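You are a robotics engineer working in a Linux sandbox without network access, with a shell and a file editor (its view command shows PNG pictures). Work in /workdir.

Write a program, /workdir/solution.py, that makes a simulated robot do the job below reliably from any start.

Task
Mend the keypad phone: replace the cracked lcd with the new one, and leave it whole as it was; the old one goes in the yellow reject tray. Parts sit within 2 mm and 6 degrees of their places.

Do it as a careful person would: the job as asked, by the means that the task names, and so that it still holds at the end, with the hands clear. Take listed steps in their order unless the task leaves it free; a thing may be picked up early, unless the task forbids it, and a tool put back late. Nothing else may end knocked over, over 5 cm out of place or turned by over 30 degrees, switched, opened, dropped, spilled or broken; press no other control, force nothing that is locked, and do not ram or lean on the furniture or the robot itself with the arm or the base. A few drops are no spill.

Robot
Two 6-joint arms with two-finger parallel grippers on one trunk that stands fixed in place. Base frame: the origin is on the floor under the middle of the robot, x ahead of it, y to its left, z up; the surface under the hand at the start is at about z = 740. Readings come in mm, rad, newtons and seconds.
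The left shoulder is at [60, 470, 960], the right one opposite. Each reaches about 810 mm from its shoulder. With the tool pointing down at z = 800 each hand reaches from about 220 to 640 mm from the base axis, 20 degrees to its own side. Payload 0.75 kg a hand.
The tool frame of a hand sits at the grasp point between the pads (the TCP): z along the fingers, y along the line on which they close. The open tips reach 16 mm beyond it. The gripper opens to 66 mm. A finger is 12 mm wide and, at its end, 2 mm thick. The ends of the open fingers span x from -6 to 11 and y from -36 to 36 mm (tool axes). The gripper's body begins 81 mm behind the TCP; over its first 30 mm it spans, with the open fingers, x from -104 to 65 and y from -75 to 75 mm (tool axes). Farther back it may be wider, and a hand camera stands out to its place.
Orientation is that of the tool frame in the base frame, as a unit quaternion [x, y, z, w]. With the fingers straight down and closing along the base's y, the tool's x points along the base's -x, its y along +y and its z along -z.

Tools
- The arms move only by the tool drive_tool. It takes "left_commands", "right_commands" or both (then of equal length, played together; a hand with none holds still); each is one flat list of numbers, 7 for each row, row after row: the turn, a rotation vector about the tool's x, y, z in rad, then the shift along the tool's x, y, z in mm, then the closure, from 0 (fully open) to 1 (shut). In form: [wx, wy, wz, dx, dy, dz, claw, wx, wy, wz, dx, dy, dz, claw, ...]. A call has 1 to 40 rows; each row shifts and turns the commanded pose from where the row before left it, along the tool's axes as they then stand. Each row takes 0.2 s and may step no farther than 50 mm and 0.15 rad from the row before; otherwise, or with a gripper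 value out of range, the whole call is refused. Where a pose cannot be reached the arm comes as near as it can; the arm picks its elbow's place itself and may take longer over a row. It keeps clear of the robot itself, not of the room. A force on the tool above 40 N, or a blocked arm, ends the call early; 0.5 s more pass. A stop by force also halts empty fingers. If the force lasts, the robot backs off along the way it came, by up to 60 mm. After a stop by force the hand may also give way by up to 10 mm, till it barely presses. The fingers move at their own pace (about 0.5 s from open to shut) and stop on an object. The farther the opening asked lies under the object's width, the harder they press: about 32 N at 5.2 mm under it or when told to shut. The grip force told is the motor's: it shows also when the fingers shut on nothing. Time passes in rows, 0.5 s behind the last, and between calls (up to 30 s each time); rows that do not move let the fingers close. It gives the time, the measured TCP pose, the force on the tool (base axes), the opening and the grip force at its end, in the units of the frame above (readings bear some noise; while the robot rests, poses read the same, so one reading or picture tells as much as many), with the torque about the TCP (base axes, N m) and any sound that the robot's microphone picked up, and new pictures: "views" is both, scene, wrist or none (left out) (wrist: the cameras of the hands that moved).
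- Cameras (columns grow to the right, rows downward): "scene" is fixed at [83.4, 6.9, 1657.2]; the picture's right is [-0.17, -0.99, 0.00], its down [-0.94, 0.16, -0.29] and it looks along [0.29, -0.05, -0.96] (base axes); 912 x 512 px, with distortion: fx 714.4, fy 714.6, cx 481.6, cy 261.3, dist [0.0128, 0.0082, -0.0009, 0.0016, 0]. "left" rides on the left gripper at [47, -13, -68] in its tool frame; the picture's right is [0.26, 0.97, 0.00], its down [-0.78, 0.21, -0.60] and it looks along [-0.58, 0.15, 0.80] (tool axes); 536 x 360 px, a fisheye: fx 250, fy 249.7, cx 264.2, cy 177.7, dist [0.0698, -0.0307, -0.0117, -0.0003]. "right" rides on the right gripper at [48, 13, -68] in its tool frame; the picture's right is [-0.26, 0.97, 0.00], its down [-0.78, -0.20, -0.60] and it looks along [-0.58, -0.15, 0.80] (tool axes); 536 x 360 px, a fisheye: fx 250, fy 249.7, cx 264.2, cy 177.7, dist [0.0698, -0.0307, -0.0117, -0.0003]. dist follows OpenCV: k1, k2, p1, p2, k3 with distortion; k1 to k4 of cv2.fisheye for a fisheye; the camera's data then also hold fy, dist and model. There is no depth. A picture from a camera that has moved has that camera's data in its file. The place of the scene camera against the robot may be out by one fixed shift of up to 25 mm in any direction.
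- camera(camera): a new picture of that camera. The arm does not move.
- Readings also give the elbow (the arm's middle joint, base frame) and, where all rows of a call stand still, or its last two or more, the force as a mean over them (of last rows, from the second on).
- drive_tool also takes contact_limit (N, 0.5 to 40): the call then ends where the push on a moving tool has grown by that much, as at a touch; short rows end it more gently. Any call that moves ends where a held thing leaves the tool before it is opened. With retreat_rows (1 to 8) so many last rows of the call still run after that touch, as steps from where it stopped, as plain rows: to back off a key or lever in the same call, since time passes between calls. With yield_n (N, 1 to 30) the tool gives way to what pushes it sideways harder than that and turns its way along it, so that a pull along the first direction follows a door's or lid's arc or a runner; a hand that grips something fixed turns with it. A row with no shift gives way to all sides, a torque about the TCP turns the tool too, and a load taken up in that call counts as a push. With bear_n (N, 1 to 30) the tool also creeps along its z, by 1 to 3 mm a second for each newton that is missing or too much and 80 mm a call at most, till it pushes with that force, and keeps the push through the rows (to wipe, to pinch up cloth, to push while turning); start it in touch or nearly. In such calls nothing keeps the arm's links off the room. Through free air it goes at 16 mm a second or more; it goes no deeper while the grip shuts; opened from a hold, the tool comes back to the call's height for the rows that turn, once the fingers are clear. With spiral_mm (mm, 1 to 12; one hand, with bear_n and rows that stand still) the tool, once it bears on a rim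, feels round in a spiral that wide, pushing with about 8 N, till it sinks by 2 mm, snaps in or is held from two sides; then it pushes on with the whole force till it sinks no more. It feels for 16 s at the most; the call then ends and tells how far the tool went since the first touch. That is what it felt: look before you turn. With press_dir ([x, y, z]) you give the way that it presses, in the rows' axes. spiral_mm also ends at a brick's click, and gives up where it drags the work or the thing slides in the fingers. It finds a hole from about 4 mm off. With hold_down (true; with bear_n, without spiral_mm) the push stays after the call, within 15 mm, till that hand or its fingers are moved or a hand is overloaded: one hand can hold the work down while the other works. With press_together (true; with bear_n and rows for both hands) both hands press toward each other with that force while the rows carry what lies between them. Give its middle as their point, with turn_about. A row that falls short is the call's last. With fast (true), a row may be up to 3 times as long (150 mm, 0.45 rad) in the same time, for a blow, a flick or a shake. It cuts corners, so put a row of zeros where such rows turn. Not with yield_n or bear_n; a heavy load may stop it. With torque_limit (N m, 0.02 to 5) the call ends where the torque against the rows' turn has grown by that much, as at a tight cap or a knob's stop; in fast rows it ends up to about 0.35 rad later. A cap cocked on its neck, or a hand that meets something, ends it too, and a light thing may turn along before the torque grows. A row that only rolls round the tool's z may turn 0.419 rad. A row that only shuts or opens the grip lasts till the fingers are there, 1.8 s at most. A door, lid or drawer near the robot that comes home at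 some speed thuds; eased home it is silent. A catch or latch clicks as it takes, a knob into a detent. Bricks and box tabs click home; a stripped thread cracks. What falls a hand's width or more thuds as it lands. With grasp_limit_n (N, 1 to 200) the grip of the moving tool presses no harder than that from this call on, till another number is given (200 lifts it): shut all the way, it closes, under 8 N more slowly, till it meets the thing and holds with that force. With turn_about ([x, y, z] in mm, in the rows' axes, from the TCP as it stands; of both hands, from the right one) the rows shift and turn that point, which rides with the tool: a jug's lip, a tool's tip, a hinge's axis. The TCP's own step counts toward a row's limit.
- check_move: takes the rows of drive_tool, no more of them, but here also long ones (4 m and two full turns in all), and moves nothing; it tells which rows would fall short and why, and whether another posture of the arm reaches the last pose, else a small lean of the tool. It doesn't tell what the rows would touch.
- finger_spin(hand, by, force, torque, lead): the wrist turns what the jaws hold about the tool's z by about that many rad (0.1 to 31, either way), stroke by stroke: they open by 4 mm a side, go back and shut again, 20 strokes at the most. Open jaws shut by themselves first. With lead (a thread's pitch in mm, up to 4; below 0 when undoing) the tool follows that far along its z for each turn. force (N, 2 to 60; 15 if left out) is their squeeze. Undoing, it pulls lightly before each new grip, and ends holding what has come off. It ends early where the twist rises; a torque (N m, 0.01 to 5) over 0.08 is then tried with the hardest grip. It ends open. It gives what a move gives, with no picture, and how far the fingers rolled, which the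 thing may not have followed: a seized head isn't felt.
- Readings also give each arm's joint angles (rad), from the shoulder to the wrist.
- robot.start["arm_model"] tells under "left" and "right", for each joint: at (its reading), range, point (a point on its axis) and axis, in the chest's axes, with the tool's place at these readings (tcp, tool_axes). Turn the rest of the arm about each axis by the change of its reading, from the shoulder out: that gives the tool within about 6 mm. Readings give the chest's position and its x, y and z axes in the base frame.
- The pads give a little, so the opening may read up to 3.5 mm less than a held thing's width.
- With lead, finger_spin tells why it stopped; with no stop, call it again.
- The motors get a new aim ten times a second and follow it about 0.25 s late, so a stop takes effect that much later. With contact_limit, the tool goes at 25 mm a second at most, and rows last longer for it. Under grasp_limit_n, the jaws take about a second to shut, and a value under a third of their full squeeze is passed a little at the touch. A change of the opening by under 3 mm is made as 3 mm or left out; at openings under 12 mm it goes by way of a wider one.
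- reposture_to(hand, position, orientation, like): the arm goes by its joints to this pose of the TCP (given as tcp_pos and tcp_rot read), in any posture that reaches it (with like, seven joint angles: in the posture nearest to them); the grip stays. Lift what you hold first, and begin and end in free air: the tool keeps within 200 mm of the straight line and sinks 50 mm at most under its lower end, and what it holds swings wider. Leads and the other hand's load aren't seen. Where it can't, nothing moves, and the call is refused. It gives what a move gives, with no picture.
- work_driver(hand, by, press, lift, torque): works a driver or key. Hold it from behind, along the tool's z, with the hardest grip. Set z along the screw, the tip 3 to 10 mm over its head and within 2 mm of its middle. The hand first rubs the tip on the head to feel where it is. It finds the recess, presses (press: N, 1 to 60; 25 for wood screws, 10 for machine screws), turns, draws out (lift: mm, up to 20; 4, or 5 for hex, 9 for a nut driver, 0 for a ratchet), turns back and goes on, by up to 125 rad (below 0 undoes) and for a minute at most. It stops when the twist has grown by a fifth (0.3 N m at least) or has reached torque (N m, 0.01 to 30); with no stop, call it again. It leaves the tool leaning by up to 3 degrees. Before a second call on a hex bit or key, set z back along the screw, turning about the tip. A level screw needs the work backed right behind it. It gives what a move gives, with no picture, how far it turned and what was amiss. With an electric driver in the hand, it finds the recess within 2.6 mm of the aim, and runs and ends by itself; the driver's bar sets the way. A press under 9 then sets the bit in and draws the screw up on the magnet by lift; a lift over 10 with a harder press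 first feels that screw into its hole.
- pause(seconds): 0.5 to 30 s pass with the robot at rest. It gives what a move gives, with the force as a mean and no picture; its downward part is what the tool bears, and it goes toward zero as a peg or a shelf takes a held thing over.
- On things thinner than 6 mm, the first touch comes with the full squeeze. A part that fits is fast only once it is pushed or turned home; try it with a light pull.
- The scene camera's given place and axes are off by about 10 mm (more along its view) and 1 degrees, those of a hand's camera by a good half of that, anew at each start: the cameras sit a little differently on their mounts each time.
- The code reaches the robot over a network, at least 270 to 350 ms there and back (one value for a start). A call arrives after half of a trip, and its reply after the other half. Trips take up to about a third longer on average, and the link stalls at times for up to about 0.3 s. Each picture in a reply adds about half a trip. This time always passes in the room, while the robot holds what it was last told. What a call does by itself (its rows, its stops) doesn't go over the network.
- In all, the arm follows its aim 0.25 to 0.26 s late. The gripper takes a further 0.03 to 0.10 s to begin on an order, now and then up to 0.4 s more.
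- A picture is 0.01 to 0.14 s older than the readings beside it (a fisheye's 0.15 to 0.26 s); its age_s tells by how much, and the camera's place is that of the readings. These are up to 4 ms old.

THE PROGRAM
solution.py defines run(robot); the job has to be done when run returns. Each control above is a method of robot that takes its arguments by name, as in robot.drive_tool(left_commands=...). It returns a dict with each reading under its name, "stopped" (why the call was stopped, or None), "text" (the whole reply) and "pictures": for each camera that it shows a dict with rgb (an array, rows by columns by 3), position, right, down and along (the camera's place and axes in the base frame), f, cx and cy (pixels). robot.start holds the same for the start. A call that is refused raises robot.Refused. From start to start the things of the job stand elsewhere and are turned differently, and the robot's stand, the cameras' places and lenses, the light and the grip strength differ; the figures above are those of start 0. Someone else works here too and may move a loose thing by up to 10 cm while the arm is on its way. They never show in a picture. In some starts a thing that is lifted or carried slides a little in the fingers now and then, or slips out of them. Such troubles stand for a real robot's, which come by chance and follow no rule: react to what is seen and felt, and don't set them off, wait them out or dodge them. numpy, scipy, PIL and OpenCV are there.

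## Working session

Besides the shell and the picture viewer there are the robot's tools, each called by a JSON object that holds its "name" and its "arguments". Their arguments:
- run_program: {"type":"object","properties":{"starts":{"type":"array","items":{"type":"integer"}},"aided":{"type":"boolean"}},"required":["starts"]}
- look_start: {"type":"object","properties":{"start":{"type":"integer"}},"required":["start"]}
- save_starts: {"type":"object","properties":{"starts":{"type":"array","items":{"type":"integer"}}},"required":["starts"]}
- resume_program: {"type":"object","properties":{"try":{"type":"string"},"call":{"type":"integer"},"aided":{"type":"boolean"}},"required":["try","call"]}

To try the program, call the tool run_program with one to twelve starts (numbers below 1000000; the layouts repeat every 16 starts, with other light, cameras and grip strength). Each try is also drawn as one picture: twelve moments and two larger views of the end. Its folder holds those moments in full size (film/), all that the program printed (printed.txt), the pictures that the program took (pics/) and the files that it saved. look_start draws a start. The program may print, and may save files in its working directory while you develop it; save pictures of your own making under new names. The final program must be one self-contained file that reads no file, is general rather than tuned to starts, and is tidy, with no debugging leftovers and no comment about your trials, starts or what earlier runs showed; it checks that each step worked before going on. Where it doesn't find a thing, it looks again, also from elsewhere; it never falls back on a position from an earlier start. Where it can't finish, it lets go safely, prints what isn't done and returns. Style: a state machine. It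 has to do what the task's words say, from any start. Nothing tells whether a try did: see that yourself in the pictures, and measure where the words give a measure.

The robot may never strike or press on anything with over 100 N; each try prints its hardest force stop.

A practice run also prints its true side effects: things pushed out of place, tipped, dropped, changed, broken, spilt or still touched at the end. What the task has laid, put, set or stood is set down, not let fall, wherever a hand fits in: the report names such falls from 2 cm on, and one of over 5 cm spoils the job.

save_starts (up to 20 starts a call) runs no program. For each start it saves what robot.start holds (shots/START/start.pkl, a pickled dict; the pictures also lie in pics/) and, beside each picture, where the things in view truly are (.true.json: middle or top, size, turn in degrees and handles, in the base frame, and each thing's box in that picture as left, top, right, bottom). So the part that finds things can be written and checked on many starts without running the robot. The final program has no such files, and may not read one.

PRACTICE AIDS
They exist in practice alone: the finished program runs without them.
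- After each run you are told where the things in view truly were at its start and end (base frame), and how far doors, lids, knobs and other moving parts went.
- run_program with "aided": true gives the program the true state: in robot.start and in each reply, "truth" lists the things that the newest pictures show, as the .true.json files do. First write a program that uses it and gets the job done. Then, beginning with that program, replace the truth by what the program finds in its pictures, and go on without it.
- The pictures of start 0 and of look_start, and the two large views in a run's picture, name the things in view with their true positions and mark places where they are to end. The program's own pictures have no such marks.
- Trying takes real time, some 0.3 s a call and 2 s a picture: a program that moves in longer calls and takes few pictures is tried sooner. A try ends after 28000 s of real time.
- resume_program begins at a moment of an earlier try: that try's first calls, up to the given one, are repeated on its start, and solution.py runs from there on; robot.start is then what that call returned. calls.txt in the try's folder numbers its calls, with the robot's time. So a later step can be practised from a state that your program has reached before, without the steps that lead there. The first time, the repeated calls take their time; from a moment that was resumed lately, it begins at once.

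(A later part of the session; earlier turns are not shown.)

```bash
cd /workdir; cat src/a_*.py src/b_*.py
```

```text
import re
from collections import Counter
from contextlib import suppress
from enum import Enum

import cv2
import numpy as np
from scipy.spatial.transform import Rotation

# ---------------------------------------------------------------- rigid poses

UP = np.array([0.0, 0.0, 1.0])


def pose(rot=None, pos=(0.0, 0.0, 0.0)):
    out = np.eye(4)
    if rot is not None:
        out[:3, :3] = rot
    out[:3, 3] = pos
    return out


def shift(x=0.0, y=0.0, z=0.0):
    return pose(pos=(x, y, z))


def turn(axis, degrees):
    return pose(Rotation.from_euler(axis, degrees, degrees=True).as_matrix())


def inverse(t):
    return pose(t[:3, :3].T, -t[:3, :3].T @ t[:3, 3])


def apply(t, points):
    return np.asarray(points, float) @ t[:3, :3].T + t[:3, 3]


def from_twist(v):
    """The pose with rotation vector v[:3] and position v[3:]."""
    return pose(Rotation.from_rotvec(v[:3]).as_matrix(), v[3:])


def to_twist(t):
    return np.r_[Rotation.from_matrix(t[:3, :3]).as_rotvec(), t[:3, 3]]


def gap(goal, now):
    """Turn and shift from one pose to another, in base axes."""
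    return np.r_[Rotation.from_matrix(goal[:3, :3] @ now[:3, :3].T).as_rotvec(),
                 goal[:3, 3] - now[:3, 3]]


def moved(t, v):
    """A pose after a turn about its own origin and a shift, in base axes."""
    return pose(Rotation.from_rotvec(v[:3]).as_matrix() @ t[:3, :3], t[:3, 3] + v[3:])


def raised(t, height):
    return shift(z=height) @ t


def yaw_of(t):
    return np.degrees(np.arctan2(t[1, 0], t[0, 0]))


def lean_of(t):
    """Degrees between a pose's z and the z of the frame it is given in."""
    return np.degrees(np.arccos(np.clip(t[2, 2], -1.0, 1.0)))


def lying(x, y, z, yaw):
    return shift(x, y, z) @ turn('z', yaw)


def levelled(t):
    return lying(*t[:3, 3], yaw_of(t))


def with_height(t, z):
    return raised(t, z - t[2, 3])


def apart(a, b):
    """The level distance between two poses."""
    return np.hypot(*(a[:2, 3] - b[:2, 3]))


def within(points, place, size, margin):
    """Which of the points lie over a rectangle of this size, widened by a margin, at this place."""
    return (np.abs(apply(inverse(levelled(place)), points)[..., :2]) < np.array(size) / 2 + margin).all(-1)


def wrapped(degrees):
    return (degrees + 180.0) % 360.0 - 180.0


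def grid(xs, ys, z=0.0):
    return np.stack(np.meshgrid(xs, ys, z), -1).reshape(-1, 3)


def unit(v):
    return v / (np.linalg.norm(v, axis=-1, keepdims=True) + 1e-12)


# ------------------------------------------------------------------- pictures

class Picture:
    """A picture with its lens, and the camera's pose in the base frame."""

    def __init__(self, data, camera=None):
        self.rgb = cv2.GaussianBlur(np.asarray(data['rgb'], np.float32), (0, 0), 0.6)
        self.focal = np.array([data['f'], data.get('fy', data['f'])], float)
        self.centre = np.array([data['cx'], data['cy']], float)
        self.dist = np.r_[np.asarray(data.get('dist', []), float), np.zeros(5)]
        self.fisheye = data.get('model') == 'fisheye'
        if camera is None:
            u, _, v = np.linalg.svd(np.array([data['right'], data['down'], data['along']], float).T)
            camera = pose(u @ v, data['position'])
        self.camera = camera
        height, width = self.rgb.shape[:2]
        self.clear = np.zeros((height, width), np.uint8)
        self.clear[3:-3, 3:-3] = 1
        if self.fisheye:
            v, u = np.ogrid[:height, :width]
            self.clear[np.hypot(u - self.centre[0], v - self.centre[1]) > 1.02 * self.focal[0]] = 0

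    def pixels(self, points):
        """Pixels of points given in the camera's frame."""
        p, k = np.asarray(points, float), self.dist
        if self.fisheye:
            r = np.hypot(p[..., 0], p[..., 1]) + 1e-9
            t = np.minimum(np.arctan2(r, p[..., 2]), 1.35)
            t2 = t * t
            xy = p[..., :2] * (t * (1 + t2 * (k[0] + t2 * (k[1] + t2 * (k[2] + t2 * k[3])))) / r)[..., None]
        else:
            depth = np.maximum(p[..., 2], 1.0)
            a, b = np.clip(p[..., 0] / depth, -2, 2), np.clip(p[..., 1] / depth, -2, 2)
            r2 = a * a + b * b
            s = 1 + r2 * (k[0] + r2 * (k[1] + r2 * k[4]))
            xy = np.stack([a * s + 2 * k[2] * a * b + k[3] * (r2 + 2 * a * a),
                           b * s + k[2] * (r2 + 2 * b * b) + 2 * k[3] * a * b], -1)
        return xy * self.focal + self.centre

    def project(self, points):
        """Pixels of points given in the base frame."""
        return self.pixels(apply(inverse(self.camera), points))

    def hide(self, points, margin=3):
        """Mark the convex hull of these base-frame points as hiding what lies behind."""
        points = np.asarray(points, float)
        between = [(1 - a) * points[:, None] + a * points[None] for a in (0.0, 0.25, 0.5)]
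        hull = cv2.convexHull(np.round(self.project(np.reshape(between, (-1, 3)))).astype(np.int32))
        cv2.fillConvexPoly(self.clear, hull, 0)
        cv2.polylines(self.clear, [hull], True, 0, 2 * margin + 1)

    def is_clear(self, uv):
        height, width = self.clear.shape
        u = np.clip(np.round(uv[..., 0]).astype(int), 0, width - 1)
        v = np.clip(np.round(uv[..., 1]).astype(int), 0, height - 1)
        return self.clear[v, u] > 0

    def colours(self, points):
        """The colours seen at base-frame points, and which of them are in view."""
        uv = self.project(points)
        return sample(self.rgb, uv), self.is_clear(uv)


def sample(image, uv):
    """Bilinear samples of an image at an array of pixels of any shape."""
    flat = uv.reshape(-1, 2).astype(np.float32)
    count = len(flat)
    flat = np.vstack([flat, np.zeros((-count % 512, 2), np.float32)]).reshape(-1, 512, 2)
    out = cv2.remap(image, flat[..., 0], flat[..., 1], cv2.INTER_LINEAR, borderMode=cv2.BORDER_REPLICATE)
    return out.reshape((-1,) + image.shape[2:])[:count].reshape(uv.shape[:-1] + image.shape[2:])


def find_edges(image, uv, normal, tint, reach):
    """Along each normal: the offset and height of the steepest fall of the tinted value."""
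    steps = np.arange(-reach - 1.5, reach + 1.51, 0.5)
    side = normal[:, ::-1] * [1, -1]
    line = uv[:, None] + steps[None, :, None] * normal[:, None]
    colours = sum(sample(image, line + a * side[:, None]) for a in (-1, 0, 1)) / 3
    profile = np.einsum('nkc,nc->nk', colours, tint)
    fall = (profile[:, :-4] - profile[:, 4:] + profile[:, 1:-3] - profile[:, 3:-1]) / 1.5
    steps = steps[2:-2]
    peak = np.zeros(fall.shape, bool)
    peak[:, 1:-1] = (fall[:, 1:-1] >= fall[:, :-2]) & (fall[:, 1:-1] >= fall[:, 2:])
    merit = np.where(peak, np.sqrt(np.maximum(fall, 0)) * np.exp(-0.5 * (steps / reach) ** 2), 0)
    at = np.clip(merit.argmax(1), 1, len(steps) - 2)
    rows = np.arange(len(uv))
    a, b, c = fall[rows, at - 1], fall[rows, at], fall[rows, at + 1]
    offset = steps[at] + 0.5 * np.clip(0.5 * (a - c) / np.minimum(a - 2 * b + c, -1e-6), -1, 1)
    return offset, np.where(peak[rows, at], b, 0)
```

```bash
cd /workdir; cat src/c_*.py src/d_*.py
```

```text
# --------------------------------------------------------------- edge models

class Edges:
    """Points on a thing's edges, each with its direction, its outward side and the colour step there.

    drop is the height of a wall of the same colour under the edge: where the
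    camera sees that wall, the step lies at the wall's foot. With a drop of NaN
    the wall's look is unknown, and the edge is left out there.
    """

    FIELDS = ('point', 'along', 'out', 'tint', 'drop')

    def __init__(self, point, along, out, tint, drop):
        self.point, self.along, self.out, self.tint, self.drop = point, along, out, tint, drop

    def __add__(self, other):
        return Edges(*(np.concatenate([getattr(self, f), getattr(other, f)]) for f in self.FIELDS))

    def __len__(self):
        return len(self.point)

    def only(self, keep):
        return Edges(*(getattr(self, f)[keep] for f in self.FIELDS))

    def seen_from(self, in_camera):
        """The edges as they show to a camera in whose frame the thing has this pose."""
        facing = ((inverse(in_camera)[:3, 3] - self.point) * self.out).sum(1) > 0
        point = self.point - np.outer(np.where(facing, self.drop, 0.0), UP)
        return Edges(point, self.along, self.out, self.tint, self.drop).only(np.isfinite(point[:, 2]))

    def outline(self, picture, in_camera):
        """The points' pixels, and their outward normals in the picture."""
        uv, ahead, outside = picture.pixels(apply(in_camera, np.array(
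            [self.point, self.point + 0.3 * self.along, self.point + 0.3 * self.out])))
        normal = unit(ahead - uv)[:, ::-1] * [1, -1]
        return uv, normal * np.where(((outside - uv) * normal).sum(1) < 0, -1, 1)[:, None]


def segment(a, b, out, tint, drop=0.0, spacing=2.0):
    a, b = np.array(a, float), np.array(b, float)
    count = max(2, int(round(np.linalg.norm(b - a) / spacing)) + 1)
    rows = np.ones((count, 1))
    return Edges(np.linspace(a, b, count), rows * unit(b - a), rows * np.array(out, float),
                 rows * np.array(tint, float), np.full(count, float(drop)))


def rectangle(x0, x1, half, z, tint, drop=0.0, corner=1.5, hole=False, y=0.0, sides='xXyY', spacing=2.0):
    """The edges of a level rectangle whose inside (for a hole: outside) has the tint."""
    s = -1.0 if hole else 1.0
    y0, y1 = y - half, y + half
    lines = {'x': ((x0, y0 + corner, z), (x0, y1 - corner, z), (-s, 0, 0)),
             'X': ((x1, y0 + corner, z), (x1, y1 - corner, z), (s, 0, 0)),
             'y': ((x0 + corner, y0, z), (x1 - corner, y0, z), (0, -s, 0)),
             'Y': ((x0 + corner, y1, z), (x1 - corner, y1, z), (0, s, 0))}
    parts = [segment(*lines[side], tint, drop, spacing) for side in sides]
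    return sum(parts[1:], parts[0])


class Fit:
    """A fitted pose, with the number of edge points in view and of those that agree."""

    def __init__(self, t, in_view, count):
        self.pose, self.in_view, self.count = t, in_view, count
        self.share = count / max(in_view, 1)
        self.merit, self.sound = count, False


EDGE_MIN = 10.0


def refine(views, start, sigma, reaches=(6, 4, 2.5, 2), prior=None):
    """Fit one pose to the edges in (picture, edges) views.

    sigma holds the prior's spread: degrees about, and mm along, the thing's axes.
    """
    prior = start if prior is None else prior
    stiff = 1.0 / np.r_[np.radians(sigma[:3]), sigma[3:]]
    nudges = np.diag([1e-4] * 3 + [1e-2] * 3)
    nudged = [from_twist(v) for v in nudges]
    t = start
    for reach in reaches:
        found = []
        for picture, model in views:
            to_camera = inverse(picture.camera)
            edges = model.seen_from(to_camera @ t)
            uv, normal = edges.outline(picture, to_camera @ t)
            offset, height = find_edges(picture.rgb, uv, normal, edges.tint, reach)
            goal = uv + offset[:, None] * normal
            clear = picture.is_clear(uv) & picture.is_clear(goal)
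            found.append((picture, to_camera, edges.point[clear], goal[clear], normal[clear], height[clear]))
        height = np.concatenate([f[5] for f in found])
        trust = np.clip(height / (2.5 * EDGE_MIN), 0, 1) * (height > EDGE_MIN)

        def misses(at):
            return np.concatenate([((pic.pixels(apply(cam @ at, p)) - q) * n).sum(1)
                                   for pic, cam, p, q, n, _ in found])

        for scale in (0.6, 0.4, 0.25, 0.25):
            miss = misses(t)
            slope = np.array([misses(t @ n) - miss for n in nudged]).T / nudges.diagonal()
            weight = trust / (1 + (miss / (scale * max(reach, 2))) ** 2) ** 2 / 0.6 ** 2
            normal_matrix = slope.T @ (slope * weight[:, None]) + np.diag(stiff ** 2)
            pull = slope.T @ (weight * miss) + stiff ** 2 * to_twist(inverse(prior) @ t)
            t = t @ from_twist(-np.linalg.solve(normal_matrix, pull))
    return Fit(t, len(height), int(((np.abs(misses(t)) < 0.8) & (height > EDGE_MIN)).sum()))


def best_guesses(picture, edges, guesses, keep=3, blur=1.5):
    """The poses, of many, at which the edges best meet the picture's colour steps."""
    image = cv2.GaussianBlur(picture.rgb, (0, 0), blur)
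    guesses = inverse(picture.camera) @ np.asarray(guesses)
    edges = edges.seen_from(guesses[len(guesses) // 2]).only(slice(None, None, max(1, len(edges) // 80)))
    scores = []
    for chunk in np.array_split(guesses, 1 + len(guesses) // 1000):
        uv, outside = (picture.pixels(p @ chunk[:, :3, :3].transpose(0, 2, 1) + chunk[:, None, :3, 3])
                       for p in (edges.point, edges.point + 0.3 * edges.out))
        step = unit(outside - uv) * 1.3 * blur
        fall = ((sample(image, uv - step) - sample(image, uv + step)) * edges.tint).sum(-1)
        scores.append((np.tanh(np.maximum(fall, -3.0) / 30.0) * picture.is_clear(uv)).sum(1))
    best = []
    for i in np.argsort(-np.concatenate(scores))[:300]:
        if all(np.abs(apply(guesses[i], edges.point) - apply(b, edges.point)).max() > 3.0 for b in best):
            best.append(guesses[i])
            if len(best) == keep:
                break
    return [picture.camera @ b for b in best]


def spread_around(t, xy, step, yaws=(0.0,), depths=(0.0,), way=UP):
    """A grid of poses round t, in its own axes; the depths count along a way."""
    line = np.arange(-np.ceil(xy / step), np.ceil(xy / step) + 0.5) * step
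    offsets = (grid(line, line)[:, None] + np.outer(depths, way)).reshape(-1, 3)
    out = np.tile(np.array([turn('z', yaw) for yaw in yaws])[:, None], (1, len(offsets), 1, 1))
    out[:, :, :3, 3] = offsets
    return t @ out.reshape(-1, 4, 4)


class Model:
    """How a thing looks: its edges, the share of them that has to show, and its marks.

    A mark is (points, other points, tint, least): each of the points shows more
    of the tint than three quarters of what its partner shows, by at least so much.
    """

    def __init__(self, edges, least_share, marks=()):
        self.edges, self.least_share, self.marks = edges, least_share, marks

    def judged(self, picture, fit):
        faults, in_view = 0, 0
        for points, partners, tint, least in self.marks:
            (here, seen), (there, seen_too) = (picture.colours(apply(fit.pose, p)) for p in (points, partners))
            faults += (((here - 0.75 * there) @ tint < least) & seen & seen_too).sum()
            in_view += (seen & seen_too).sum()
        fit.merit = fit.count - 3 * faults
        fit.sound = (fit.share > self.least_share and fit.count > 0.3 * len(self.edges)
                     and faults <= 0.2 * in_view)
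        return fit

    def locate(self, picture, guess, xy, yaw=4.0, depth=0.0, sigma=(3, 3, 6, 10, 10, 6)):
        """Search round a guess for the thing, and fit it; the guess wins unless another fit is clearly better."""
        eye = apply(inverse(guess), picture.camera[:3, 3])
        distance = np.linalg.norm(eye)
        pixel = distance / picture.focal[0]
        blur = max(np.clip(0.7 / pixel, 0.6, 1.5), xy / 18.0 / pixel)
        step = max(1.0, 2.0 * blur * pixel)
        size = np.linalg.norm(self.edges.point[:, :2], axis=1).max()
        yaws = np.linspace(-yaw, yaw, 1 + 2 * int(np.ceil(np.radians(yaw) * size / (1.5 * step))))
        depths = np.linspace(-depth, depth, 1 + 2 * int(np.ceil(depth * size / distance / (1.5 * step))))
        reaches = np.clip(np.array([2.4, 1.6, 1.0, 0.8]) / pixel, 1.5, 6.0)
        guesses = spread_around(guess, xy, step, yaws, depths, unit(eye))
        fits = [self.judged(picture, refine([(picture, self.edges)], start, np.array(sigma, float), reaches, guess))
                for start in [guess] + best_guesses(picture, self.edges, guesses, blur=blur)]
        return max(fits, key=lambda fit: fit.merit + (0.05 * fit.count if fit is fits[0] else 0.0))


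# ---------------------------------------------------- the things, and finding them
# Each thing's frame lies in the middle of its top, with x toward the phone's keypad end.

TABLE = 740.0
BRIGHT = np.array([0.33, 0.34, 0.33])
RED = np.array([1.0, -1.0, 0.0])
GREEN = np.array([-1.0, 1.0, 0.0])
ORANGE = np.array([0.8, 0.0, -0.8])
YELLOW = np.array([0.4, 0.4, -0.8])
PALE = np.array([0.5, 0.25, 0.25])
STEEP = 22.0
LEVEL = [np.eye(4)]
LEANING = LEVEL + [turn('x', a) for a in (-55.0, -30.0, 30.0, 55.0)] + [turn('y', a) for a in (-45.0, -22.0, 22.0, 45.0)]


def fascia_model():
    return Model(rectangle(-57.0, 57.0, 25.0, 0.0, RED, drop=6.2, corner=10.0)
                 + rectangle(-46.5, -7.5, 18.2, 0.0, RED, drop=0.45, hole=True)
                 + rectangle(3.65, 49.25, 18.2, 0.0, RED, drop=0.45, hole=True), 0.6)


def mat_model():
    """Twelve dark keys, and a row with a green, a grey and a red one."""
    def key(row, column, tint):
        x, y = 8.6 * (row - 2), 11.5 * (column - 1)
        return rectangle(x - 3.85, x + 3.85, 5.3, 0.0, tint, corner=1.2, y=y, spacing=2.7)

    grey, side = grid([-18.7, -15.7], [-2.5, 0.0, 2.5]), np.array([0.0, 11.5, 0.0])
    return Model(sum((key(row, column, -BRIGHT) for row in range(1, 5) for column in range(3)),
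                     key(0, 0, 1.5 * GREEN) + key(0, 2, RED)), 0.42,
                 [(grey - side, grey, GREEN, 8.0), (grey + side, grey, RED, 12.0)])


def lcd_model():
    """A glass in a pale frame, with an orange tab at one end."""
    edges = (rectangle(-22.0, 22.0, 18.0, 0.0, PALE, drop=np.nan, sides='xyY')
             + segment((22.0, -16.5, 0), (22.0, -9.5, 0), (1, 0, 0), PALE, np.nan)
             + segment((22.0, 9.5, 0), (22.0, 16.5, 0), (1, 0, 0), PALE, np.nan)
             + segment((22.0, -6.0, 0), (22.0, 6.0, 0), (1, 0, 0), -ORANGE, np.nan)
             + rectangle(-20.5, 20.5, 16.5, 0.0, BRIGHT, hole=True)
             + rectangle(25.0, 36.0, 8.0, -3.6, ORANGE, sides='XyY', spacing=1.3))
    frame = rectangle(-20.6, 20.6, 16.6, 0.0, BRIGHT, corner=4.0, spacing=6.0)
    tab = grid([30.0, 31.5, 33.0], [-4.5, -1.5, 1.5, 4.5], -3.6)
    return Model(edges, 0.55, [(frame.point, frame.point - 4.5 * frame.out, BRIGHT, 0.0),
                               (tab, tab - (15.0, 0.0, -3.6), ORANGE, 15.0)])


def fitted_lcd_model():
    """The LCD in the opened phone, next to the white sheet that lies under the keys."""
    lcd = lcd_model()
    return Model(lcd.edges + rectangle(38.1, 78.2, 19.2, -3.8, BRIGHT, corner=3.0), lcd.least_share, lcd.marks)


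def tray_model():
    return Model(rectangle(-55.0, 55.0, 45.0, 0.0, YELLOW, drop=22.0, corner=11.0, spacing=3.0), 0.6)


class Patch:
    """A plainly coloured piece of a thing: its hues, its area in mm2 and its place on the thing."""

    def __init__(self, hues, saturation, area, place):
        self.hues, self.saturation, self.area, self.place = hues, saturation, area, place

    def shows(self, picture, points):
        """Which of a grid of points have this colour, and which of them are in view."""
        colours, in_view = picture.colours(points)
        hue, saturation, value = cv2.split(cv2.cvtColor(colours, cv2.COLOR_RGB2HSV))
        return (in_view & (value > 50) & (saturation > self.saturation)
                & ((hue - self.hues[0]) % 360 < self.hues[1] - self.hues[0])), in_view

    def blobs(self, picture, centre, radius, pitch=1.25):
        """Middles of such pieces in the level square round a base-frame point, the nearest first."""
        line = np.arange(-radius, radius, pitch)
        mask = self.shows(picture, (centre + grid(line, line)).reshape(len(line), -1, 3))[0]
        _, _, stats, middles = cv2.connectedComponentsWithStats(mask.astype(np.uint8))
        fitting = np.abs(np.log(stats[1:, cv2.CC_STAT_AREA] * pitch ** 2 / self.area) + 0.3) < 1.0
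        middles = middles[1:][fitting] * pitch - radius
        return [centre + np.r_[m, 0.0] for m in sorted(middles, key=np.linalg.norm)]


class Surface:
    """The table as one picture shows it: its usual tone and brightness."""

    AREA = grid(np.arange(200.0, 480.0, 6.0), np.arange(-350.0, 350.0, 6.0), TABLE)

    def __init__(self, picture):
        self.picture = picture
        tone, light = self.looks(self.AREA)
        counts, bins = np.histogram(tone, np.arange(-0.1, 0.25, 0.005))
        self.tone = bins[np.convolve(counts, np.ones(7), 'same').argmax()] + 0.0025
        self.light = np.median(np.r_[light[np.abs(tone - self.tone) < 0.02], 0.0])

    def looks(self, points):
        """How much bluer than red, and how bright, those of the points are that are in view."""
        colours, in_view = self.picture.colours(points)
        colours = colours[in_view]
        return (colours[:, 2] - colours[:, 0]) / (colours.sum(1) + 30.0), colours.sum(1)

    def covered(self, points):
        """How many of the points show something other than the table."""
        return int((np.abs(self.looks(points)[0] - self.tone) > 0.04).sum())

    def is_paper(self, points):
        tone, light = self.looks(points)
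        return ((np.abs(tone - self.tone + 0.1) < 0.06) & (light > 0.9 * self.light)).sum() > 0.35 * len(tone)


class Thing:
    """Something that the cameras can find: its looks, its size and where it was last seen.

    top is the height at which it is looked for, and footprint what it takes up of the table.
    """

    def __init__(self, name, model, patches, size, top, footprint=None):
        self.name, self.model, self.patches, self.top = name, model, patches, top
        self.length, self.width, self.height = size
        self.footprint = footprint or size[:2]
        self.pose = self.home = None

    def rim(self, margin=0.0):
        """Points round the thing's top, in its own frame."""
        x, y = self.length / 2 + margin, self.width / 2 + margin
        return rectangle(-x, x, y, 0.0, BRIGHT, corner=0.0, spacing=8.0).point

    def hull(self):
        return grid([-self.length / 2, self.length / 2], [-self.width / 2, self.width / 2], [0.0, -self.height])

    def fit_at(self, picture, patch, blob, leans):
        """The best fit of the thing, turned any way and with one of these leans, with a patch of it at a point."""
        slack = 2.0 + 0.05 * np.sqrt(patch.area)
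        ray = picture.camera[:3, 3] - blob
        distance = np.linalg.norm(ray)

        def best_from(starts):
            return max((self.model.locate(picture, start, slack, 4.0, 0.06 * distance, (8, 8, 10, 20, 20, 20))
                        for start in starts), key=lambda fit: fit.merit)

        depths = np.linspace(-10.0, 30.0, 1 + int(2500.0 / distance) // 4) if len(leans) > 1 else [0.0]
        turns = spread_around(shift(*blob), slack, slack / 2, np.arange(0.0, 360.0, 4.0), depths, unit(ray))
        blur = np.clip(1.2 * picture.focal[0] / distance, 0.8, 3.0)
        fit = best_from(start for lean in leans for start in best_guesses(
            picture, self.model.edges, turns @ lean @ shift(*-np.array(patch.place)), 1 + 2 // len(leans), blur))
        return best_from([fit.pose, fit.pose @ turn('z', 180.0)])

    def search(self, picture, centre, radius, leans, may_be):
        """The sound fits within a square round a point, at places where the thing may be."""
        blobs = [(patch, blob) for patch in self.patches
                 for blob in patch.blobs(picture, np.array(centre, float), radius)[:12] if may_be(shift(*blob))]
        fits = [self.fit_at(picture, patch, blob, leans) for patch, blob in blobs[:12 if leans is LEVEL else 3]]
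        return [fit for fit in fits if fit.sound and may_be(fit.pose)]


class Part(Thing):
    """A part of the phone, which is grasped across its width, between two depths under its top.

    snaps tells whether it clicks home, and push is the most that it is pressed with. home is its
    place in the phone until it is first taken out. seat is the pose that it is to get there, as
    read in the grasp that will put it in, so that the arm's errors cancel.
    """

    def __init__(self, name, model, patches, size, top, spread, depths, push, snaps, home=None, footprint=None):
        super().__init__(name, model, patches, size, top, footprint)
        self.spread, self.depths, self.push, self.snaps, self.home = spread, np.array(depths), push, snaps, home
        self.loose_model = model
        self.seat = self.grasp = None
        self.attempts = 0

    def to_grasp(self):
        """The pose that the hand goes by: that of the part, unless it leans too steeply for a grasp."""
        return self.pose if lean_of(self.pose) < STEEP else levelled(self.pose)

    def is_seated(self, proud=1.5):
        off = inverse(self.seat) @ self.pose
        return np.hypot(*off[:2, 3]) < 1.8 and off[2, 3] < proud and abs(yaw_of(off)) < 3.0 and lean_of(off) < 3.0

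    def foot(self):
        x, y = self.length / 2, self.width / 2
        return grid(np.linspace(-x, x, 13), np.linspace(-y, y, 7), -self.height)

    def finger_room(self):
        """Points of the table beside the part that the open fingers need."""
        return grid(np.linspace(-12.0, 12.0, 4), np.outer([-1, 1], self.spread / 2 + np.array([4.0, 9.0, 14.0])),
                    -self.height)

    def room(self):
        """Points that cover what the part and the open fingers need of the table."""
        x, y, reach = self.length / 2 + 14.0, self.width / 2 + 6.0, self.spread / 2 + 16.0
        return np.r_[grid(np.linspace(-x, x, 13), np.linspace(-y, y, 7), -self.height),
                     grid([-20.0, -10.0, 0.0, 10.0, 20.0], [-reach, reach], -self.height)]


def new_things():
    """The fascia, the key mat, the cracked LCD, the new LCD (which lies on a board) and the tray."""
    lcd = dict(model=lcd_model(), patches=[Patch((10, 38), 0.28, 200.0, (28.5, 0.0, 0.0))], size=(44.0, 36.0, 5.5),
               spread=48.0, depths=(1.3, 2.7), push=24.0, snaps=True)
    keys = [Patch((85, 170), 0.25, 80.0, (-17.2, -11.5, 0.0)), Patch((-18, 12), 0.3, 80.0, (-17.2, 11.5, 0.0))]
    return (Part('fascia', fascia_model(), [Patch((-18, 16), 0.28, 2600.0, (-2.0, 0.0, 0.0))], (114.0, 50.0, 7.0),
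                 TABLE + 34.0, spread=60.0, depths=(3.8, 5.8), push=34.0, snaps=True, home=shift()),
            Part('key mat', mat_model(), keys, (48.0, 35.0, 7.2),
                 TABLE + 35.0, spread=48.0, depths=(1.9, 3.8), push=7.0, snaps=False, home=shift(27.0, 0.0, 1.0)),
            Part('cracked LCD', top=TABLE + 32.5, home=shift(-27.0, 0.0, -1.5), footprint=(72.0, 36.0), **lcd),
            Part('new LCD', top=TABLE + 17.0, footprint=(90.0, 75.0), **lcd),
            Thing('tray', tray_model(), [Patch((36, 65), 0.45, 10500.0, (0.0, 0.0, 0.0))], (110.0, 90.0, 22.0),
                  TABLE + 22.0))
```

```bash
cd /workdir; cat src/e_*.py
```

```text
# ------------------------------------------------------------------ the hands

FULL_OPENING = 66.0
TIP = np.array([3.6, 0.0, 16.0])          # middle of the fingers' ends, tool frame
TIP_WIDTH = 10.0
WRIST = np.array([0.0, 0.0, -200.0, 1.0])  # where the wrist's axes meet, tool frame
DOWN = pose(np.diag([-1.0, 1.0, -1.0]))
PALM = np.array([0.0, 0.0, -110.0, 1.0])   # middle of the gripper's body, tool frame
NEAREST = 256.0                           # any nearer, and the gripper's body meets the trunk
REACH, MOST_ROLL = 582.0, 150.0           # mm from shoulder to wrist; degrees that the hand turns either way
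JOINTS = [0, 1, 3, 4, 5, 6]
ROW_MM, ROW_RAD = 30.0, 0.12
MOST_CALLS = 1500
SHOULDER_PLAY = 0.030                     # rad of command that friction takes when the shoulder turns round


def finger_edges(opening):
    """The outline of the two fingers' ends, as the hand's camera sees it (tool frame)."""
    parts = []
    for s in (-1.0, 1.0):
        y = s * opening / 2
        for a, b, out in (((8.91, y + s * 3.1, 13.83), (14.61, y + s * 14.8, -14.07), (1, s, 0)),
                          ((-2.0, y + s * 0.15, 13.83), (-11.92, y + s * 2.86, -14.07), (-1, -s, 0)),
                          ((6.53, y - s * 0.05, 15.94), (0.7, y - s * 0.05, 15.98), (0, -s, 0))):
            parts.append(segment(a, b, unit(np.array(out, float)), -BRIGHT, spacing=2.3 if out[0] else 1.0))
    return sum(parts[1:], parts[0])


def finger_hulls(opening):
    """Convex pieces that cover the fingers (tool frame)."""
    tip = [(8.5, 0, 16), (8.5, 2.3, 16), (-1.3, 0, 16), (-1.3, 2.3, 16)]
    middle = [(17, 0, -25), (17, 19.5, -25), (-16, 3, -25), (-16, 19.5, -25)]
    knuckle = [(24, 0, -36), (24, 24, -36), (26, 0, -46), (26, 26, -46), (20, 0, -65), (20, 30, -65),
               (-28, 4, -60), (-28, 30, -60)]
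    return [(np.array(piece, float) + (0, opening / 2, 0)) * (1, s, 1)
            for s in (-1, 1) for piece in (tip + middle, middle + knuckle)]


class Stuck(Exception):
    """A step did not work, and the job can't go on."""


class Mishap(Exception):
    """A step did not work, and is worth starting again."""


class Hand:
    """One arm: its readings, its commanded pose, and moves that allow for the joints' friction."""

    def __init__(self, robot, side):
        self.robot, self.side = robot, side
        self.model = robot.start['arm_model'][side]
        self.chest = pose(np.array(robot.start['chest axes'], float).T, robot.start['chest position'])
        self.shoulder = apply(self.chest, self.model['point'][1])
        self.heard = []
        self.part = self.hold = self.grasp = self.picture = None
        self.take(robot.start)
        self.command = self.pose.copy()
        self.calls = 0
        self.adrift = False
        self.trail, self.weight, self.deeper = np.zeros(6), 2.5, 0.0
        self.claw = 1.0 - min(self.opening / FULL_OPENING, 1.0)
        self.mount = inverse(self.pose) @ Picture(robot.start['pictures'][side]).camera

    def take(self, reply):
        key = self.side + '_'
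        self.reply = reply
        self.heard += re.findall('heard:(.*)', reply['text'])
        self.pose = pose(Rotation.from_quat(reply[key + 'tcp_rot']).as_matrix(), reply[key + 'tcp_pos'])
        self.angles = np.array(reply[key + 'joint angles'], float)[JOINTS]
        self.opening = reply[key + 'opening']
        self.grip = reply[key + 'finger_force']
        self.wrench = np.r_[reply[key + 'ft_torque'], reply[key + 'contact_force']]

    def kinematics(self, angles):
        """The tool's pose and Jacobian at these joint angles."""
        t, axes, points = self.chest, [], []
        for j, angle in zip(JOINTS, angles):
            axis, point = unit(np.array(self.model['axis'][j], float)), np.array(self.model['point'][j], float)
            axes.append(t[:3, :3] @ axis)
            points.append(apply(t, point))
            rot = Rotation.from_rotvec(axis * (angle - self.model['at'][j])).as_matrix()
            t = t @ pose(rot, point - rot @ point)
        tool = t @ pose(Rotation.from_matrix(np.array(self.model['tool_axes'], float).T).as_matrix(),
                        self.model['tcp'])
        return tool, np.vstack([np.transpose(axes), np.cross(axes, tool[:3, 3] - np.array(points)).T])

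    def strain(self, tools):
        """For one or many tool poses: how far the arm is stretched (mm), and how far the hand is rolled (degrees)."""
        arm = (tools @ WRIST)[..., :3] - self.shoulder
        facing = np.arctan2(-tools[..., 0, 1], tools[..., 1, 1])
        return np.linalg.norm(arm, axis=-1), wrapped(np.degrees(facing - np.arctan2(arm[..., 1], arm[..., 0])))

    def leaned(self, tool):
        """A pose, leaned toward the shoulder as far as the arm needs to reach it."""
        for _ in range(40):
            if self.strain(tool)[0] <= REACH:
                return tool
            axis = unit(np.cross(tool[:3, 2], tool[:3, 3] - self.shoulder))
            tool = moved(tool, np.r_[0.015 * axis, 0.0, 0.0, 0.0])
        raise Mishap('the %s arm does not reach there' % self.side)

    def drive(self, goals, still=0, speed=ROW_MM, **options):
        """Lead the commanded pose through these poses, then stand for some rows."""
        rows, at = [], self.command
        for goal in goals:
            step = gap(goal, at)
            count = int(max(1, np.ceil(np.linalg.norm(step[3:]) / speed), np.ceil(np.linalg.norm(step[:3]) / ROW_RAD)))
            for _ in range(count):
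                ahead = moved(at, step / count)
                rows.append(list(to_twist(inverse(at) @ ahead)) + [self.claw])
                at = ahead
        rows += [[0.0] * 6 + [self.claw]] * still
        self.calls += 1
        if len(rows) > 120 or self.calls > MOST_CALLS:
            raise Stuck('the %s arm has moved more than the job should take' % self.side)
        self.command = at
        for first in range(0, len(rows), 40):
            flat = [float(v) for row in rows[first:first + 40] for v in row]
            self.take(self.robot.drive_tool(**{self.side + '_commands': flat}, **options))
            if self.reply['stopped'] or 'out of reach' in self.reply['text']:
                self.command, self.adrift = self.pose.copy(), True
                break
        if self.part and self.opening < self.part.width - 6.0:
            part, self.part = self.part, None
            part.pose = with_height(self.pose @ self.hold, TABLE + part.height)
            raise Mishap('the %s slipped out of the fingers' % part.name)
        if self.adrift:
            raise Mishap('the %s arm was stopped on its way' % self.side)

    def anchor(self):
        """In free air: make the commanded pose known again, after a call that was cut short."""
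        self.command, self.adrift = self.pose.copy(), False
        with suppress(self.robot.Refused):
            self.take(self.robot.reposture_to(
                hand=self.side, position=self.pose[:3, 3].tolist(),
                orientation=Rotation.from_matrix(self.pose[:3, :3]).as_quat().tolist(),
                like=[float(a) for a in self.reply[self.side + '_joint angles']]))

    def set_opening(self, width, **options):
        self.claw = float(np.clip(1.0 - width / FULL_OPENING, 0.0, 1.0))
        self.drive([], still=5, **options)

    def travel(self, *goals):
        """A long move. It ends some millimetres off, and up to 15 mm low unless it ends downward."""
        self.drive([moved(goal, self.trail) for goal in goals], still=1)

    def fly(self, goal, floor, lane=np.inf):
        """Go to a pose or above it, no lower than a floor. The way across lies at the nearer end's x, or at a lane's."""
        start, end = (self.leaned(with_height(t, max(t[2, 3], floor))) for t in (self.pose, goal))
        way = [start] if self.pose[2, 3] < floor - 5.0 else []
        if apart(start, end) > 60.0 or np.linalg.norm(gap(end, start)[:3]) > 1.0:
            lane = max(min(start[0, 3], end[0, 3], lane), NEAREST + 20.0)
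            first, last = (shift(x=lane - t[0, 3]) @ t for t in (start, end))
            middle = moved(first, gap(last, first) / 2)
            if abs((self.strain(first)[1] + self.strain(last)[1]) / 2 - self.strain(middle)[1]) > 90.0:
                middle = moved(middle, np.r_[np.pi * UP, 0.0, 0.0, 0.0])
            way += [self.leaned(t) for t in (first, middle, last)]
        self.travel(*way, end)

    def glide(self, step, height):
        """A short level move, at a height."""
        start = raised(self.command, height - self.pose[2, 3])
        self.drive([start, shift(*step) @ start], still=1, speed=15.0)

    def land(self, goal):
        """Come down on a pose from above, and note how the arm trails and feels when it sinks freely."""
        aim = moved(goal, self.trail)
        self.drive([raised(aim, 24.0), raised(aim, 12.0), aim], still=1)
        self.trail, self.weight = gap(self.command, self.pose), self.wrench[5]

    def sink(self, goal, margin=0.6):
        """Creep down to a pose's height, steering toward it; False where something is in the way."""
        for _ in range(20):
            miss = gap(goal, self.pose)
            left, off = -miss[5], np.hypot(miss[3], miss[4])
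            if left < margin:
                return True
            step = 0.6 * miss
            step[:3] -= np.clip(step[:3], -0.003, 0.003)
            step[3:5] *= max(1.0 - 0.3 / (off + 1e-6), 0.0)
            step[5] = -np.clip(0.4 * left, 0.7, 5.0)
            self.drive([moved(self.command, step)], still=1)
            if self.load() > 4.5:
                return False
        return False

    def steer(self, goal, gain, slack, rise, stride=1.2):
        """One small step: up or down by so much, and sideways toward a pose that is more than the slack away."""
        miss = gap(goal, self.pose)
        off = np.hypot(*miss[3:5])
        sideways = unit(miss[3:5]) * np.clip(gain * (off - slack), 0.0, stride)
        self.drive([moved(self.command, np.r_[miss[:3] * (0.3, 0.3, 0.7), sideways, rise])], still=1)

    def load(self):
        """How hard something holds the hand up (N)."""
        return self.wrench[5] - self.weight

    def touch_down(self, most):
        """Go on down till something bears the hand; tell whether it did within so many mm."""
        lowest = self.pose[2, 3] - most
        for _ in range(int(most) + 8):
            if self.load() > 5.0:
                return True
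            if self.pose[2, 3] < lowest:
                break
            self.drive([raised(self.command, -1.5)], still=1)
        return False

    def slackened(self, share):
        """The command that holds the hand where it is, with this share of the shoulder's friction turned round."""
        jacobian = self.kinematics(self.angles)[1]
        return moved(self.pose, self.trail + jacobian[:, 1] * share * SHOULDER_PLAY * np.sign(jacobian[5, 1]))

    def ease(self):
        """Stop pressing on things."""
        self.drive([self.slackened(0.4)], still=1)

    def lift(self, height, speed=8.0):
        """Straight up. The shoulder has to turn round first, or the wrist would swing the fingers aside."""
        start = self.slackened(1.0)
        self.drive([start, raised(start, height)], still=1, speed=speed)

    def let_go(self):
        """Open without dragging the part, and rise off it."""
        part, self.part = self.part, None
        part.pose = self.pose @ self.hold
        self.ease()
        self.set_opening(min(part.width + 11.0, FULL_OPENING))
        self.lift(20.0)

    def has_heard(self, sound):
        return any(sound in line for line in self.heard)

    def look(self):
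        self.drive([], still=1, views='wrist')
        self.picture = Picture(self.reply['pictures'][self.side], self.pose @ self.mount)
        return self.picture

    def masked(self, picture):
        """The hand's newest picture, without its fingers and what they hold."""
        for hull in finger_hulls(self.opening):
            picture.hide(apply(self.pose, hull))
        if self.part:
            picture.hide(apply(self.pose @ self.hold, self.part.hull()))
            picture.hide(apply(self.pose @ self.hold, self.part.model.edges.point[::4]))
        return picture

    def calibrate(self):
        """Find how the camera sits on the hand, from the outline of the fingers."""
        views = []
        for width in (42.0, FULL_OPENING):
            self.set_opening(width)
            self.drive([], still=1, views='wrist')
            views.append((Picture(self.reply['pictures'][self.side], np.eye(4)), finger_edges(self.opening)))
        fit = fit_mount(views, self.mount)
        self.mount = inverse(fit.pose)
        return fit


def fit_mount(views, given):
    """The tool's pose in the camera's frame."""
    guess = inverse(given)
    starts = best_guesses(*views[-1], spread_around(np.eye(4), 17.0, 1.0, depths=np.arange(-28, 29, 4.0)) @ guess)
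    fits = [refine(views, s, np.array([0.5, 0.5, 0.5, 20, 20, 20]), prior=guess) for s in starts]
    return max(fits, key=lambda fit: fit.count)


class Grasp:
    """A way to hold things across their width: with which hand, which way round, and how far leaning."""

    def __init__(self, hand, flip, tilt):
        self.hand, self.tilt = hand, tilt
        self.tool = turn('z', flip) @ DOWN @ turn('y', tilt) @ shift(*-TIP)

    def on(self, place, depth=0.0):
        """The tool's pose with the fingers' lowest corners so far under the top of a thing at this place."""
        return place @ shift(z=TIP_WIDTH / 2 * abs(np.sin(np.radians(self.tilt))) - depth) @ self.tool

    def cost(self, places, margin=10.0):
        """How awkward the grasp is at one or many places; infinite where the arm does not reach."""
        tools = np.asarray(places) @ self.tool
        stretch, roll = self.hand.strain(tools)
        cost = abs(self.tilt) + np.abs(roll) / 8.0 + np.interp(stretch, (500.0, 568.0, 668.0), (0.0, 7.0, 67.0))
        return np.where((stretch < REACH - margin) & (np.abs(roll) < MOST_ROLL - margin)
                        & ((tools @ PALM)[..., 0] > NEAREST + margin), cost, np.inf)
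```

```bash
cd /workdir; sed -n 1,300p src/f_job.py
```

```text
# ------------------------------------------------------ looking, picking, placing

STANDS = (shift(z=-70.0), shift(50.0, 0.0, -120.0), shift(25.0, 0.0, -50.0), shift(-15.0, 45.0, -120.0),
          shift(-15.0, -45.0, -120.0))    # tool poses for looking at a thing, from the pose that grasps it
CLOSE, ROUGH, WIDE = (4.0, 3.0, 2.0), (9.0, 8.0, 8.0), (25.0, 10.0, 8.0)   # doubt in mm, degrees and mm of depth
CARRY_HEIGHT = TABLE + 36.0 + 28.0        # of a carried part's underside; the phone's top is 36 mm up
HOLDER = (200.0, 56.0)
LOW = 14.0                                # parts cross the holder's edge no higher than this over their seats
LOOKOUTS = ((330.0, 130.0, 960.0, -20.0), (290.0, 130.0, 960.0, 5.0), (330.0, 290.0, 920.0, -10.0),
            (330.0, 60.0, 880.0, -15.0), (260.0, 160.0, 880.0, 0.0))


class Bench:
    """The hands and the things, with the skills that the job is made of."""

    def __init__(self, robot):
        self.robot = robot
        self.hands = [Hand(robot, side) for side in ('left', 'right')]
        self.grasps = [Grasp(hand, flip, tilt)
                       for hand in self.hands for flip in (0.0, 180.0) for tilt in range(0, -25, -4)]
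        self.things = self.fascia, self.mat, self.cracked, self.new, self.tray = new_things()
        self.phone = None

    # -- moving about

    def aside(self, hand, x, y, z, tilt=0.0):
        """Take a hand to a pose on its own side."""
        goal = shift(x, y * np.sign(hand.shoulder[1]), z) @ DOWN @ turn('y', tilt)
        if np.linalg.norm(gap(goal, hand.pose)[3:]) > 30.0:
            hand.fly(goal, CARRY_HEIGHT + 40.0)

    def rest(self, hand):
        self.aside(hand, 230.0, 430.0, 1030.0)

    def make_way(self, hand):
        for other in self.hands:
            if other is not hand:
                self.rest(other)

    def off_phone(self):
        """The step from over the phone to beside its holder, on the robot's side."""
        across = levelled(self.phone)[:3, 1]
        return -60.0 * np.sign(across[0]) * across

    def obstacles(self, part):
        """Pose, footprint and height of everything known but the part."""
        return [(self.phone, HOLDER, self.fascia.top - TABLE)] + [
            (t.pose, t.footprint, np.clip(t.pose[2, 3] - TABLE, t.height, 22.0))
            for t in self.things if t is not part and t.pose is not None and apart(t.pose, self.phone) > 40.0]

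    def carry(self, hand, place):
        """Take the held part to above a place, over as few things as may be; tell the tool's pose there."""
        part, start, end = hand.part, hand.pose[:3, 3], place[:3, 3]

        def passed_over(lane):
            corners = [start, (lane, *start[1:]), (lane, *end[1:]), end]
            legs = [np.linspace(a, b, 2 + int(np.linalg.norm(np.subtract(a, b)) / 4.0))
                    for a, b in zip(corners, corners[1:])]
            return sum(0.5 + sum(height * within(np.vstack(legs), at, size, part.width / 2 + 12.0)
                                 for at, size, height in self.obstacles(part)))

        goal = place @ inverse(hand.hold)
        lanes = min(start[0], end[0]) - np.arange(0.0, 100.0, 10.0)
        lane = min(np.maximum(lanes, NEAREST + 20.0), key=passed_over)
        hand.fly(goal, goal[2, 3] + CARRY_HEIGHT - apply(place, part.hull())[:, 2].min(), lane)
        return goal

    # -- looking

    def overviews(self):
        """Pictures of the whole table: from the scene camera, then from the hands."""
        for hand in self.hands:
            self.rest(hand)
        yield Picture(self.robot.camera(camera='scene')['pictures']['scene'])
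        for hand in self.hands:
            hand.set_opening(16.0)
        for lookout in LOOKOUTS:
            for hand in self.hands:
                self.make_way(hand)
                self.aside(hand, *lookout)
                yield hand.masked(hand.look())

    def candidates(self, thing, picture, centre, radius, leans=LEVEL):
        """The fits of a thing round a point, leaving out its pictures on the leaflet, and for an LCD the other one."""
        surface, ring = Surface(picture), thing.rim(max(12.0, 45.0 - thing.width / 2))
        known = [t for t in (self.phone, thing.pose) if t is not None]
        fits = thing.search(picture, centre, radius, leans, lambda place: (
            any(apart(place, t) < 60.0 for t in known) or not surface.is_paper(apply(levelled(place), ring))))
        for twin in self.things:
            if fits and twin is not thing and twin.patches is thing.patches and twin.pose is not None:
                nearest = min(fits, key=lambda fit: apart(fit.pose, twin.pose)).pose
                if apart(nearest, twin.pose) < min(70.0, np.inf if thing.pose is None else apart(nearest, thing.pose)):
                    return [fit for fit in fits if apart(fit.pose, nearest) > 20.0]
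        return fits

    def survey(self, *things):
        """Find roughly where those of the things are whose place is not known."""
        missing = [thing for thing in things if thing.pose is None]
        for picture in self.overviews() if missing else ():
            for thing in missing:
                fits = self.candidates(thing, picture, (420.0, 0.0, thing.top), 450.0)
                if not fits and self.phone is not None:
                    fits = self.candidates(thing, picture, (*self.phone[:2, 3], thing.top), 200.0, LEANING)
                if fits:
                    seen, eye = max(fits, key=lambda fit: fit.merit).pose, picture.camera[:3, 3]
                    ray = seen[:3, 3] - eye
                    thing.pose = lying(*(eye + ray * (thing.top - eye[2]) / ray[2]), yaw_of(seen))
            missing = [thing for thing in missing if thing.pose is None]
            if not missing:
                return
        if missing:
            raise Mishap('the %s was not found' % missing[0].name)

    def sight(self, thing, hand, doubt=CLOSE):
        """Look at a thing and put its pose right; tell how far off it was (infinite if it does not show)."""
        picture, before = hand.masked(hand.look()), thing.pose
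        best = thing.model.locate(picture, before, *doubt)
        for leans, enough in ((LEVEL, 0.0 if doubt is CLOSE else 0.9), (LEANING, 0.0 if doubt is CLOSE else 0.7)):
            if not best.sound or best.share < enough:
                for fit in self.candidates(thing, picture, before[:3, 3], 150.0, leans):
                    if abs(fit.pose[2, 3] - TABLE - 20.0) < 40.0 and (not best.sound or fit.merit > 1.1 * best.merit):
                        best = fit
        if not best.sound:
            return np.inf
        thing.pose = best.pose
        if thing is self.tray and abs(wrapped(yaw_of(thing.pose) - yaw_of(before))) > 90.0:
            thing.pose = thing.pose @ turn('z', 180.0)
        return np.abs(apply(thing.pose, thing.hull()) - apply(before, thing.hull())).max()

    def view(self, thing, grasp=None):
        """Bring an empty hand over a thing and find it well, if need be from other stands; tell the hand."""
        self.survey(thing)
        grasp = grasp or min(self.grasps, key=lambda g: g.cost(levelled(thing.pose), -60.0))
        hand, stand = grasp.hand, 0
        self.make_way(hand)
        for _ in range(9):
            goal = hand.leaned(grasp.on(levelled(thing.pose)) @ STANDS[stand])
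            goal = raised(shift(x=max(NEAREST - (goal @ PALM)[0], 0.0)) @ goal, max(TABLE + 62.0 - goal[2, 3], 0.0))
            hand.fly(raised(goal, 20.0), CARRY_HEIGHT + 30.0)
            if hand.opening < FULL_OPENING - 4.0:
                hand.set_opening(FULL_OPENING)
            hand.land(goal)
            off = self.sight(thing, hand, ROUGH)
            if off < 20.0 or (np.isfinite(off) and np.isinf(grasp.cost(levelled(thing.pose), -20.0))):
                return hand
            stand += int(np.isinf(off))
            if stand == len(STANDS):
                break
        thing.pose = None if thing.home is None or self.phone is None else self.phone @ thing.home
        raise Mishap('the %s is not where it was' % thing.name)

    def approach(self, part, later):
        """View a part with the grasp that is handiest there and later on; tell it, or None if none will do."""
        self.survey(part)
        for margin in (4.0, 4.0, -20.0, 0.0):
            grasp = min(self.grasps, key=lambda g: g.cost(part.to_grasp(), margin) + later(g))
            if np.isfinite(grasp.cost(part.to_grasp(), margin) + later(grasp)):
                self.view(part, grasp)
                if np.isfinite(grasp.cost(part.to_grasp(), 0.0)):
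                    return grasp
        return None

    def check_hold(self, hand):
        """Look how the part sits in the fingers."""
        fit = hand.part.model.locate(hand.look(), hand.pose @ hand.hold, 4.0, 1.0, 2.0, (2, 8, 2, 5, 1, 3))
        if not fit.sound:
            raise Mishap('the %s sits badly in the fingers' % hand.part.name)
        hand.hold = inverse(hand.pose) @ fit.pose

    # -- picking

    def straddle(self, part, grasp):
        """Lower the open fingers on either side of a part, to the depth for its grasp."""
        hand = grasp.hand
        hand.set_opening(part.spread)
        hand.land(raised(grasp.on(part.pose), 13.0))
        if self.sight(part, hand) > 12.0:
            raise Mishap('the %s has moved' % part.name)
        depth, leeway = np.mean(part.depths) + hand.deeper, np.ptp(part.depths) / 2
        for _ in range(5):
            hand.land(raised(grasp.on(part.pose, depth), 9.0))
            if apart(grasp.on(part.pose, depth), hand.pose) > 2.5:
                continue
            for _ in range(3):
                free = hand.sink(grasp.on(part.pose, depth))
                if self.sight(part, hand) > 6.0:
                    raise Mishap('the %s has moved' % part.name)
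                tips = apply(inverse(part.pose) @ hand.pose, TIP)
                short = tips[2] - apply(grasp.on(np.eye(4), depth), TIP)[2]
                if short < leeway or not free:
                    break
            if abs(short) < leeway and abs(tips[0]) < 3.0 and abs(tips[1]) < 2.2:
                return
            hand.lift(14.0)
        raise Mishap('the fingers did not get round the %s' % part.name)

    def lies_badly(self, part, picture):
        """Whether a loose part leans steeply on something, or lies where the fingers don't get at its sides."""
        if part.home is not None or part.attempts > 4:
            return False
        on_table = part.pose[2, 3] < TABLE + part.height + 6.0
        return (lean_of(part.pose) > STEEP or (part.attempts >= 3 and (on_table or lean_of(part.pose) > 8.0))
                or (on_table and Surface(picture).covered(apply(part.pose, part.finger_room())) > 2))

    def draw_clear(self, part, grasp):
        """Put the shut fingers on a part, and draw it over the table to where it lies flat and free."""
        hand, start = grasp.hand, with_height(levelled(part.pose), TABLE + part.height)
        surface = Surface(hand.picture)
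        hand.picture.hide(apply(part.pose, np.r_[part.hull(), part.model.edges.point[::4]]))

        def in_the_way(step):
            end = shift(*step) @ start
            return (sum(surface.covered(apply(start, part.foot()) + share * step) for share in (0.2, 0.4, 0.7, 1.0))
                    + 4 * surface.covered(apply(end, part.finger_room())) + grasp.cost(end, 0.0) / 4
                    + 0.1 * np.linalg.norm(step) - 40.0 * unit(step) @ part.pose[:3, 2])

        step = min((apply(turn('z', angle), (length, 0.0, 0.0))
                    for angle in range(0, 360, 15) for length in (25.0, 40.0, 60.0, 85.0)), key=in_the_way)
        touch = grasp.on(levelled(part.pose))
        hand.set_opening(0.0)
        hand.land(raised(touch, 22.0))
        hand.sink(raised(touch, 4.0))
        hand.touch_down(14.0)
        goal = shift(*step) @ touch
        for _ in range(40):
            if apart(goal, hand.pose) < 3.0 or hand.pose[2, 3] < grasp.on(start, 12.0)[2, 3]:
                break
            load = hand.load()
            hand.steer(goal, 1.0, 0.0, np.clip(0.4 * (load - 7.0), -2.5, 1.0), 4.0 if load > 3.0 else 1.0)
        part.pose = with_height(levelled(hand.pose @ inverse(grasp.tool)), TABLE + part.height)
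        hand.lift(25.0)

    def pick(self, part, grasp):
        """Grasp a part that the hand is over, and lift it clear."""
        hand = grasp.hand
        part.attempts += 1
        if self.lies_badly(part, hand.picture):
            self.draw_clear(part, grasp)
            raise Mishap('the %s lay badly and had to be drawn clear' % part.name)
        for _ in range(4):
            self.straddle(part, grasp)
            if part.seat is None:
                part.seat, part.grasp = part.pose, grasp
            hand.set_opening(0.0)
            if -3.8 < hand.opening - part.width < 0.3:
                break
            hand.deeper = np.clip(hand.deeper + (0.6 if hand.opening < part.width else -0.6), -1.8, 1.8)
            hand.set_opening(part.spread)
            hand.lift(16.0)
        else:
            raise Mishap('the fingers did not close on the %s alone' % part.name)
        hand.part, hand.hold, hand.grasp = part, inverse(hand.pose) @ part.pose, grasp
        start = hand.pose[2, 3]
        hand.lift(18.0)
        if hand.pose[2, 3] < start + 6.0:
            hand.travel(raised(hand.command, 12.0))
        if hand.pose[2, 3] < start + 6.0:
            hand.let_go()
            raise Mishap('the %s does not come off' % part.name)
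        part.home, part.model, part.attempts = None, part.loose_model, 0
        if within(part.pose[:3, 3], self.phone, HOLDER, 0.0):
            hand.glide(self.off_phone(), max(hand.pose[2, 3], start + LOW))
        self.check_hold(hand)

    def fetch(self, part, later):
        """Pick a part up with a grasp whose later cost is finite; tell the hand.

        Where none of those reaches the part, it is first set down where one can take it over.
        """
        onward = [g for g in self.grasps if np.isfinite(later(g))]
        if not onward:
            raise Stuck('the place for the %s is out of reach' % part.name)
        for _ in range(3):
            grasp = self.approach(part, later)
            if grasp:
                self.pick(part, grasp)
                return grasp.hand
            spots = self.free_spots(part, shift(self.phone[0, 3] - 85.0, 0.0))
            self.park(part, spots[np.any([np.isfinite(g.cost(spots, 14.0)) for g in onward], axis=0)])
        raise Mishap('the %s does not come within reach' % part.name)

    # -- placing

    def free_spots(self, part, near):
        """Poses on the table, no farther off than the phone, that keep clear of all things known; the nearest first."""
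        points = grid(np.arange(self.phone[0, 3], NEAREST, -8.0), self.phone[1, 3] + np.arange(-250.0, 251.0, 10.0),
                      TABLE + part.height)
        spots, costs = [], []
        for yaw in (0.0, -50.0, 50.0):
            spots.append(np.tile(turn('z', yaw_of(self.phone) + yaw), (len(points), 1, 1)))
            spots[-1][:, :3, 3] = points
            costs.append(np.hypot(*(points - near[:3, 3]).T[:2]) + 6.0 * abs(yaw))
        spots = np.concatenate(spots)[np.argsort(np.concatenate(costs))]
        for place, size, _ in self.obstacles(None):
            room = part.room() @ spots[:, :3, :3].transpose(0, 2, 1) + spots[:, None, :3, 3]
            spots = spots[~within(room, place, size, 9.0).any(1)]
        return spots

    def park(self, part, spots):
        """Move a part to the first of these spots that will do."""
```

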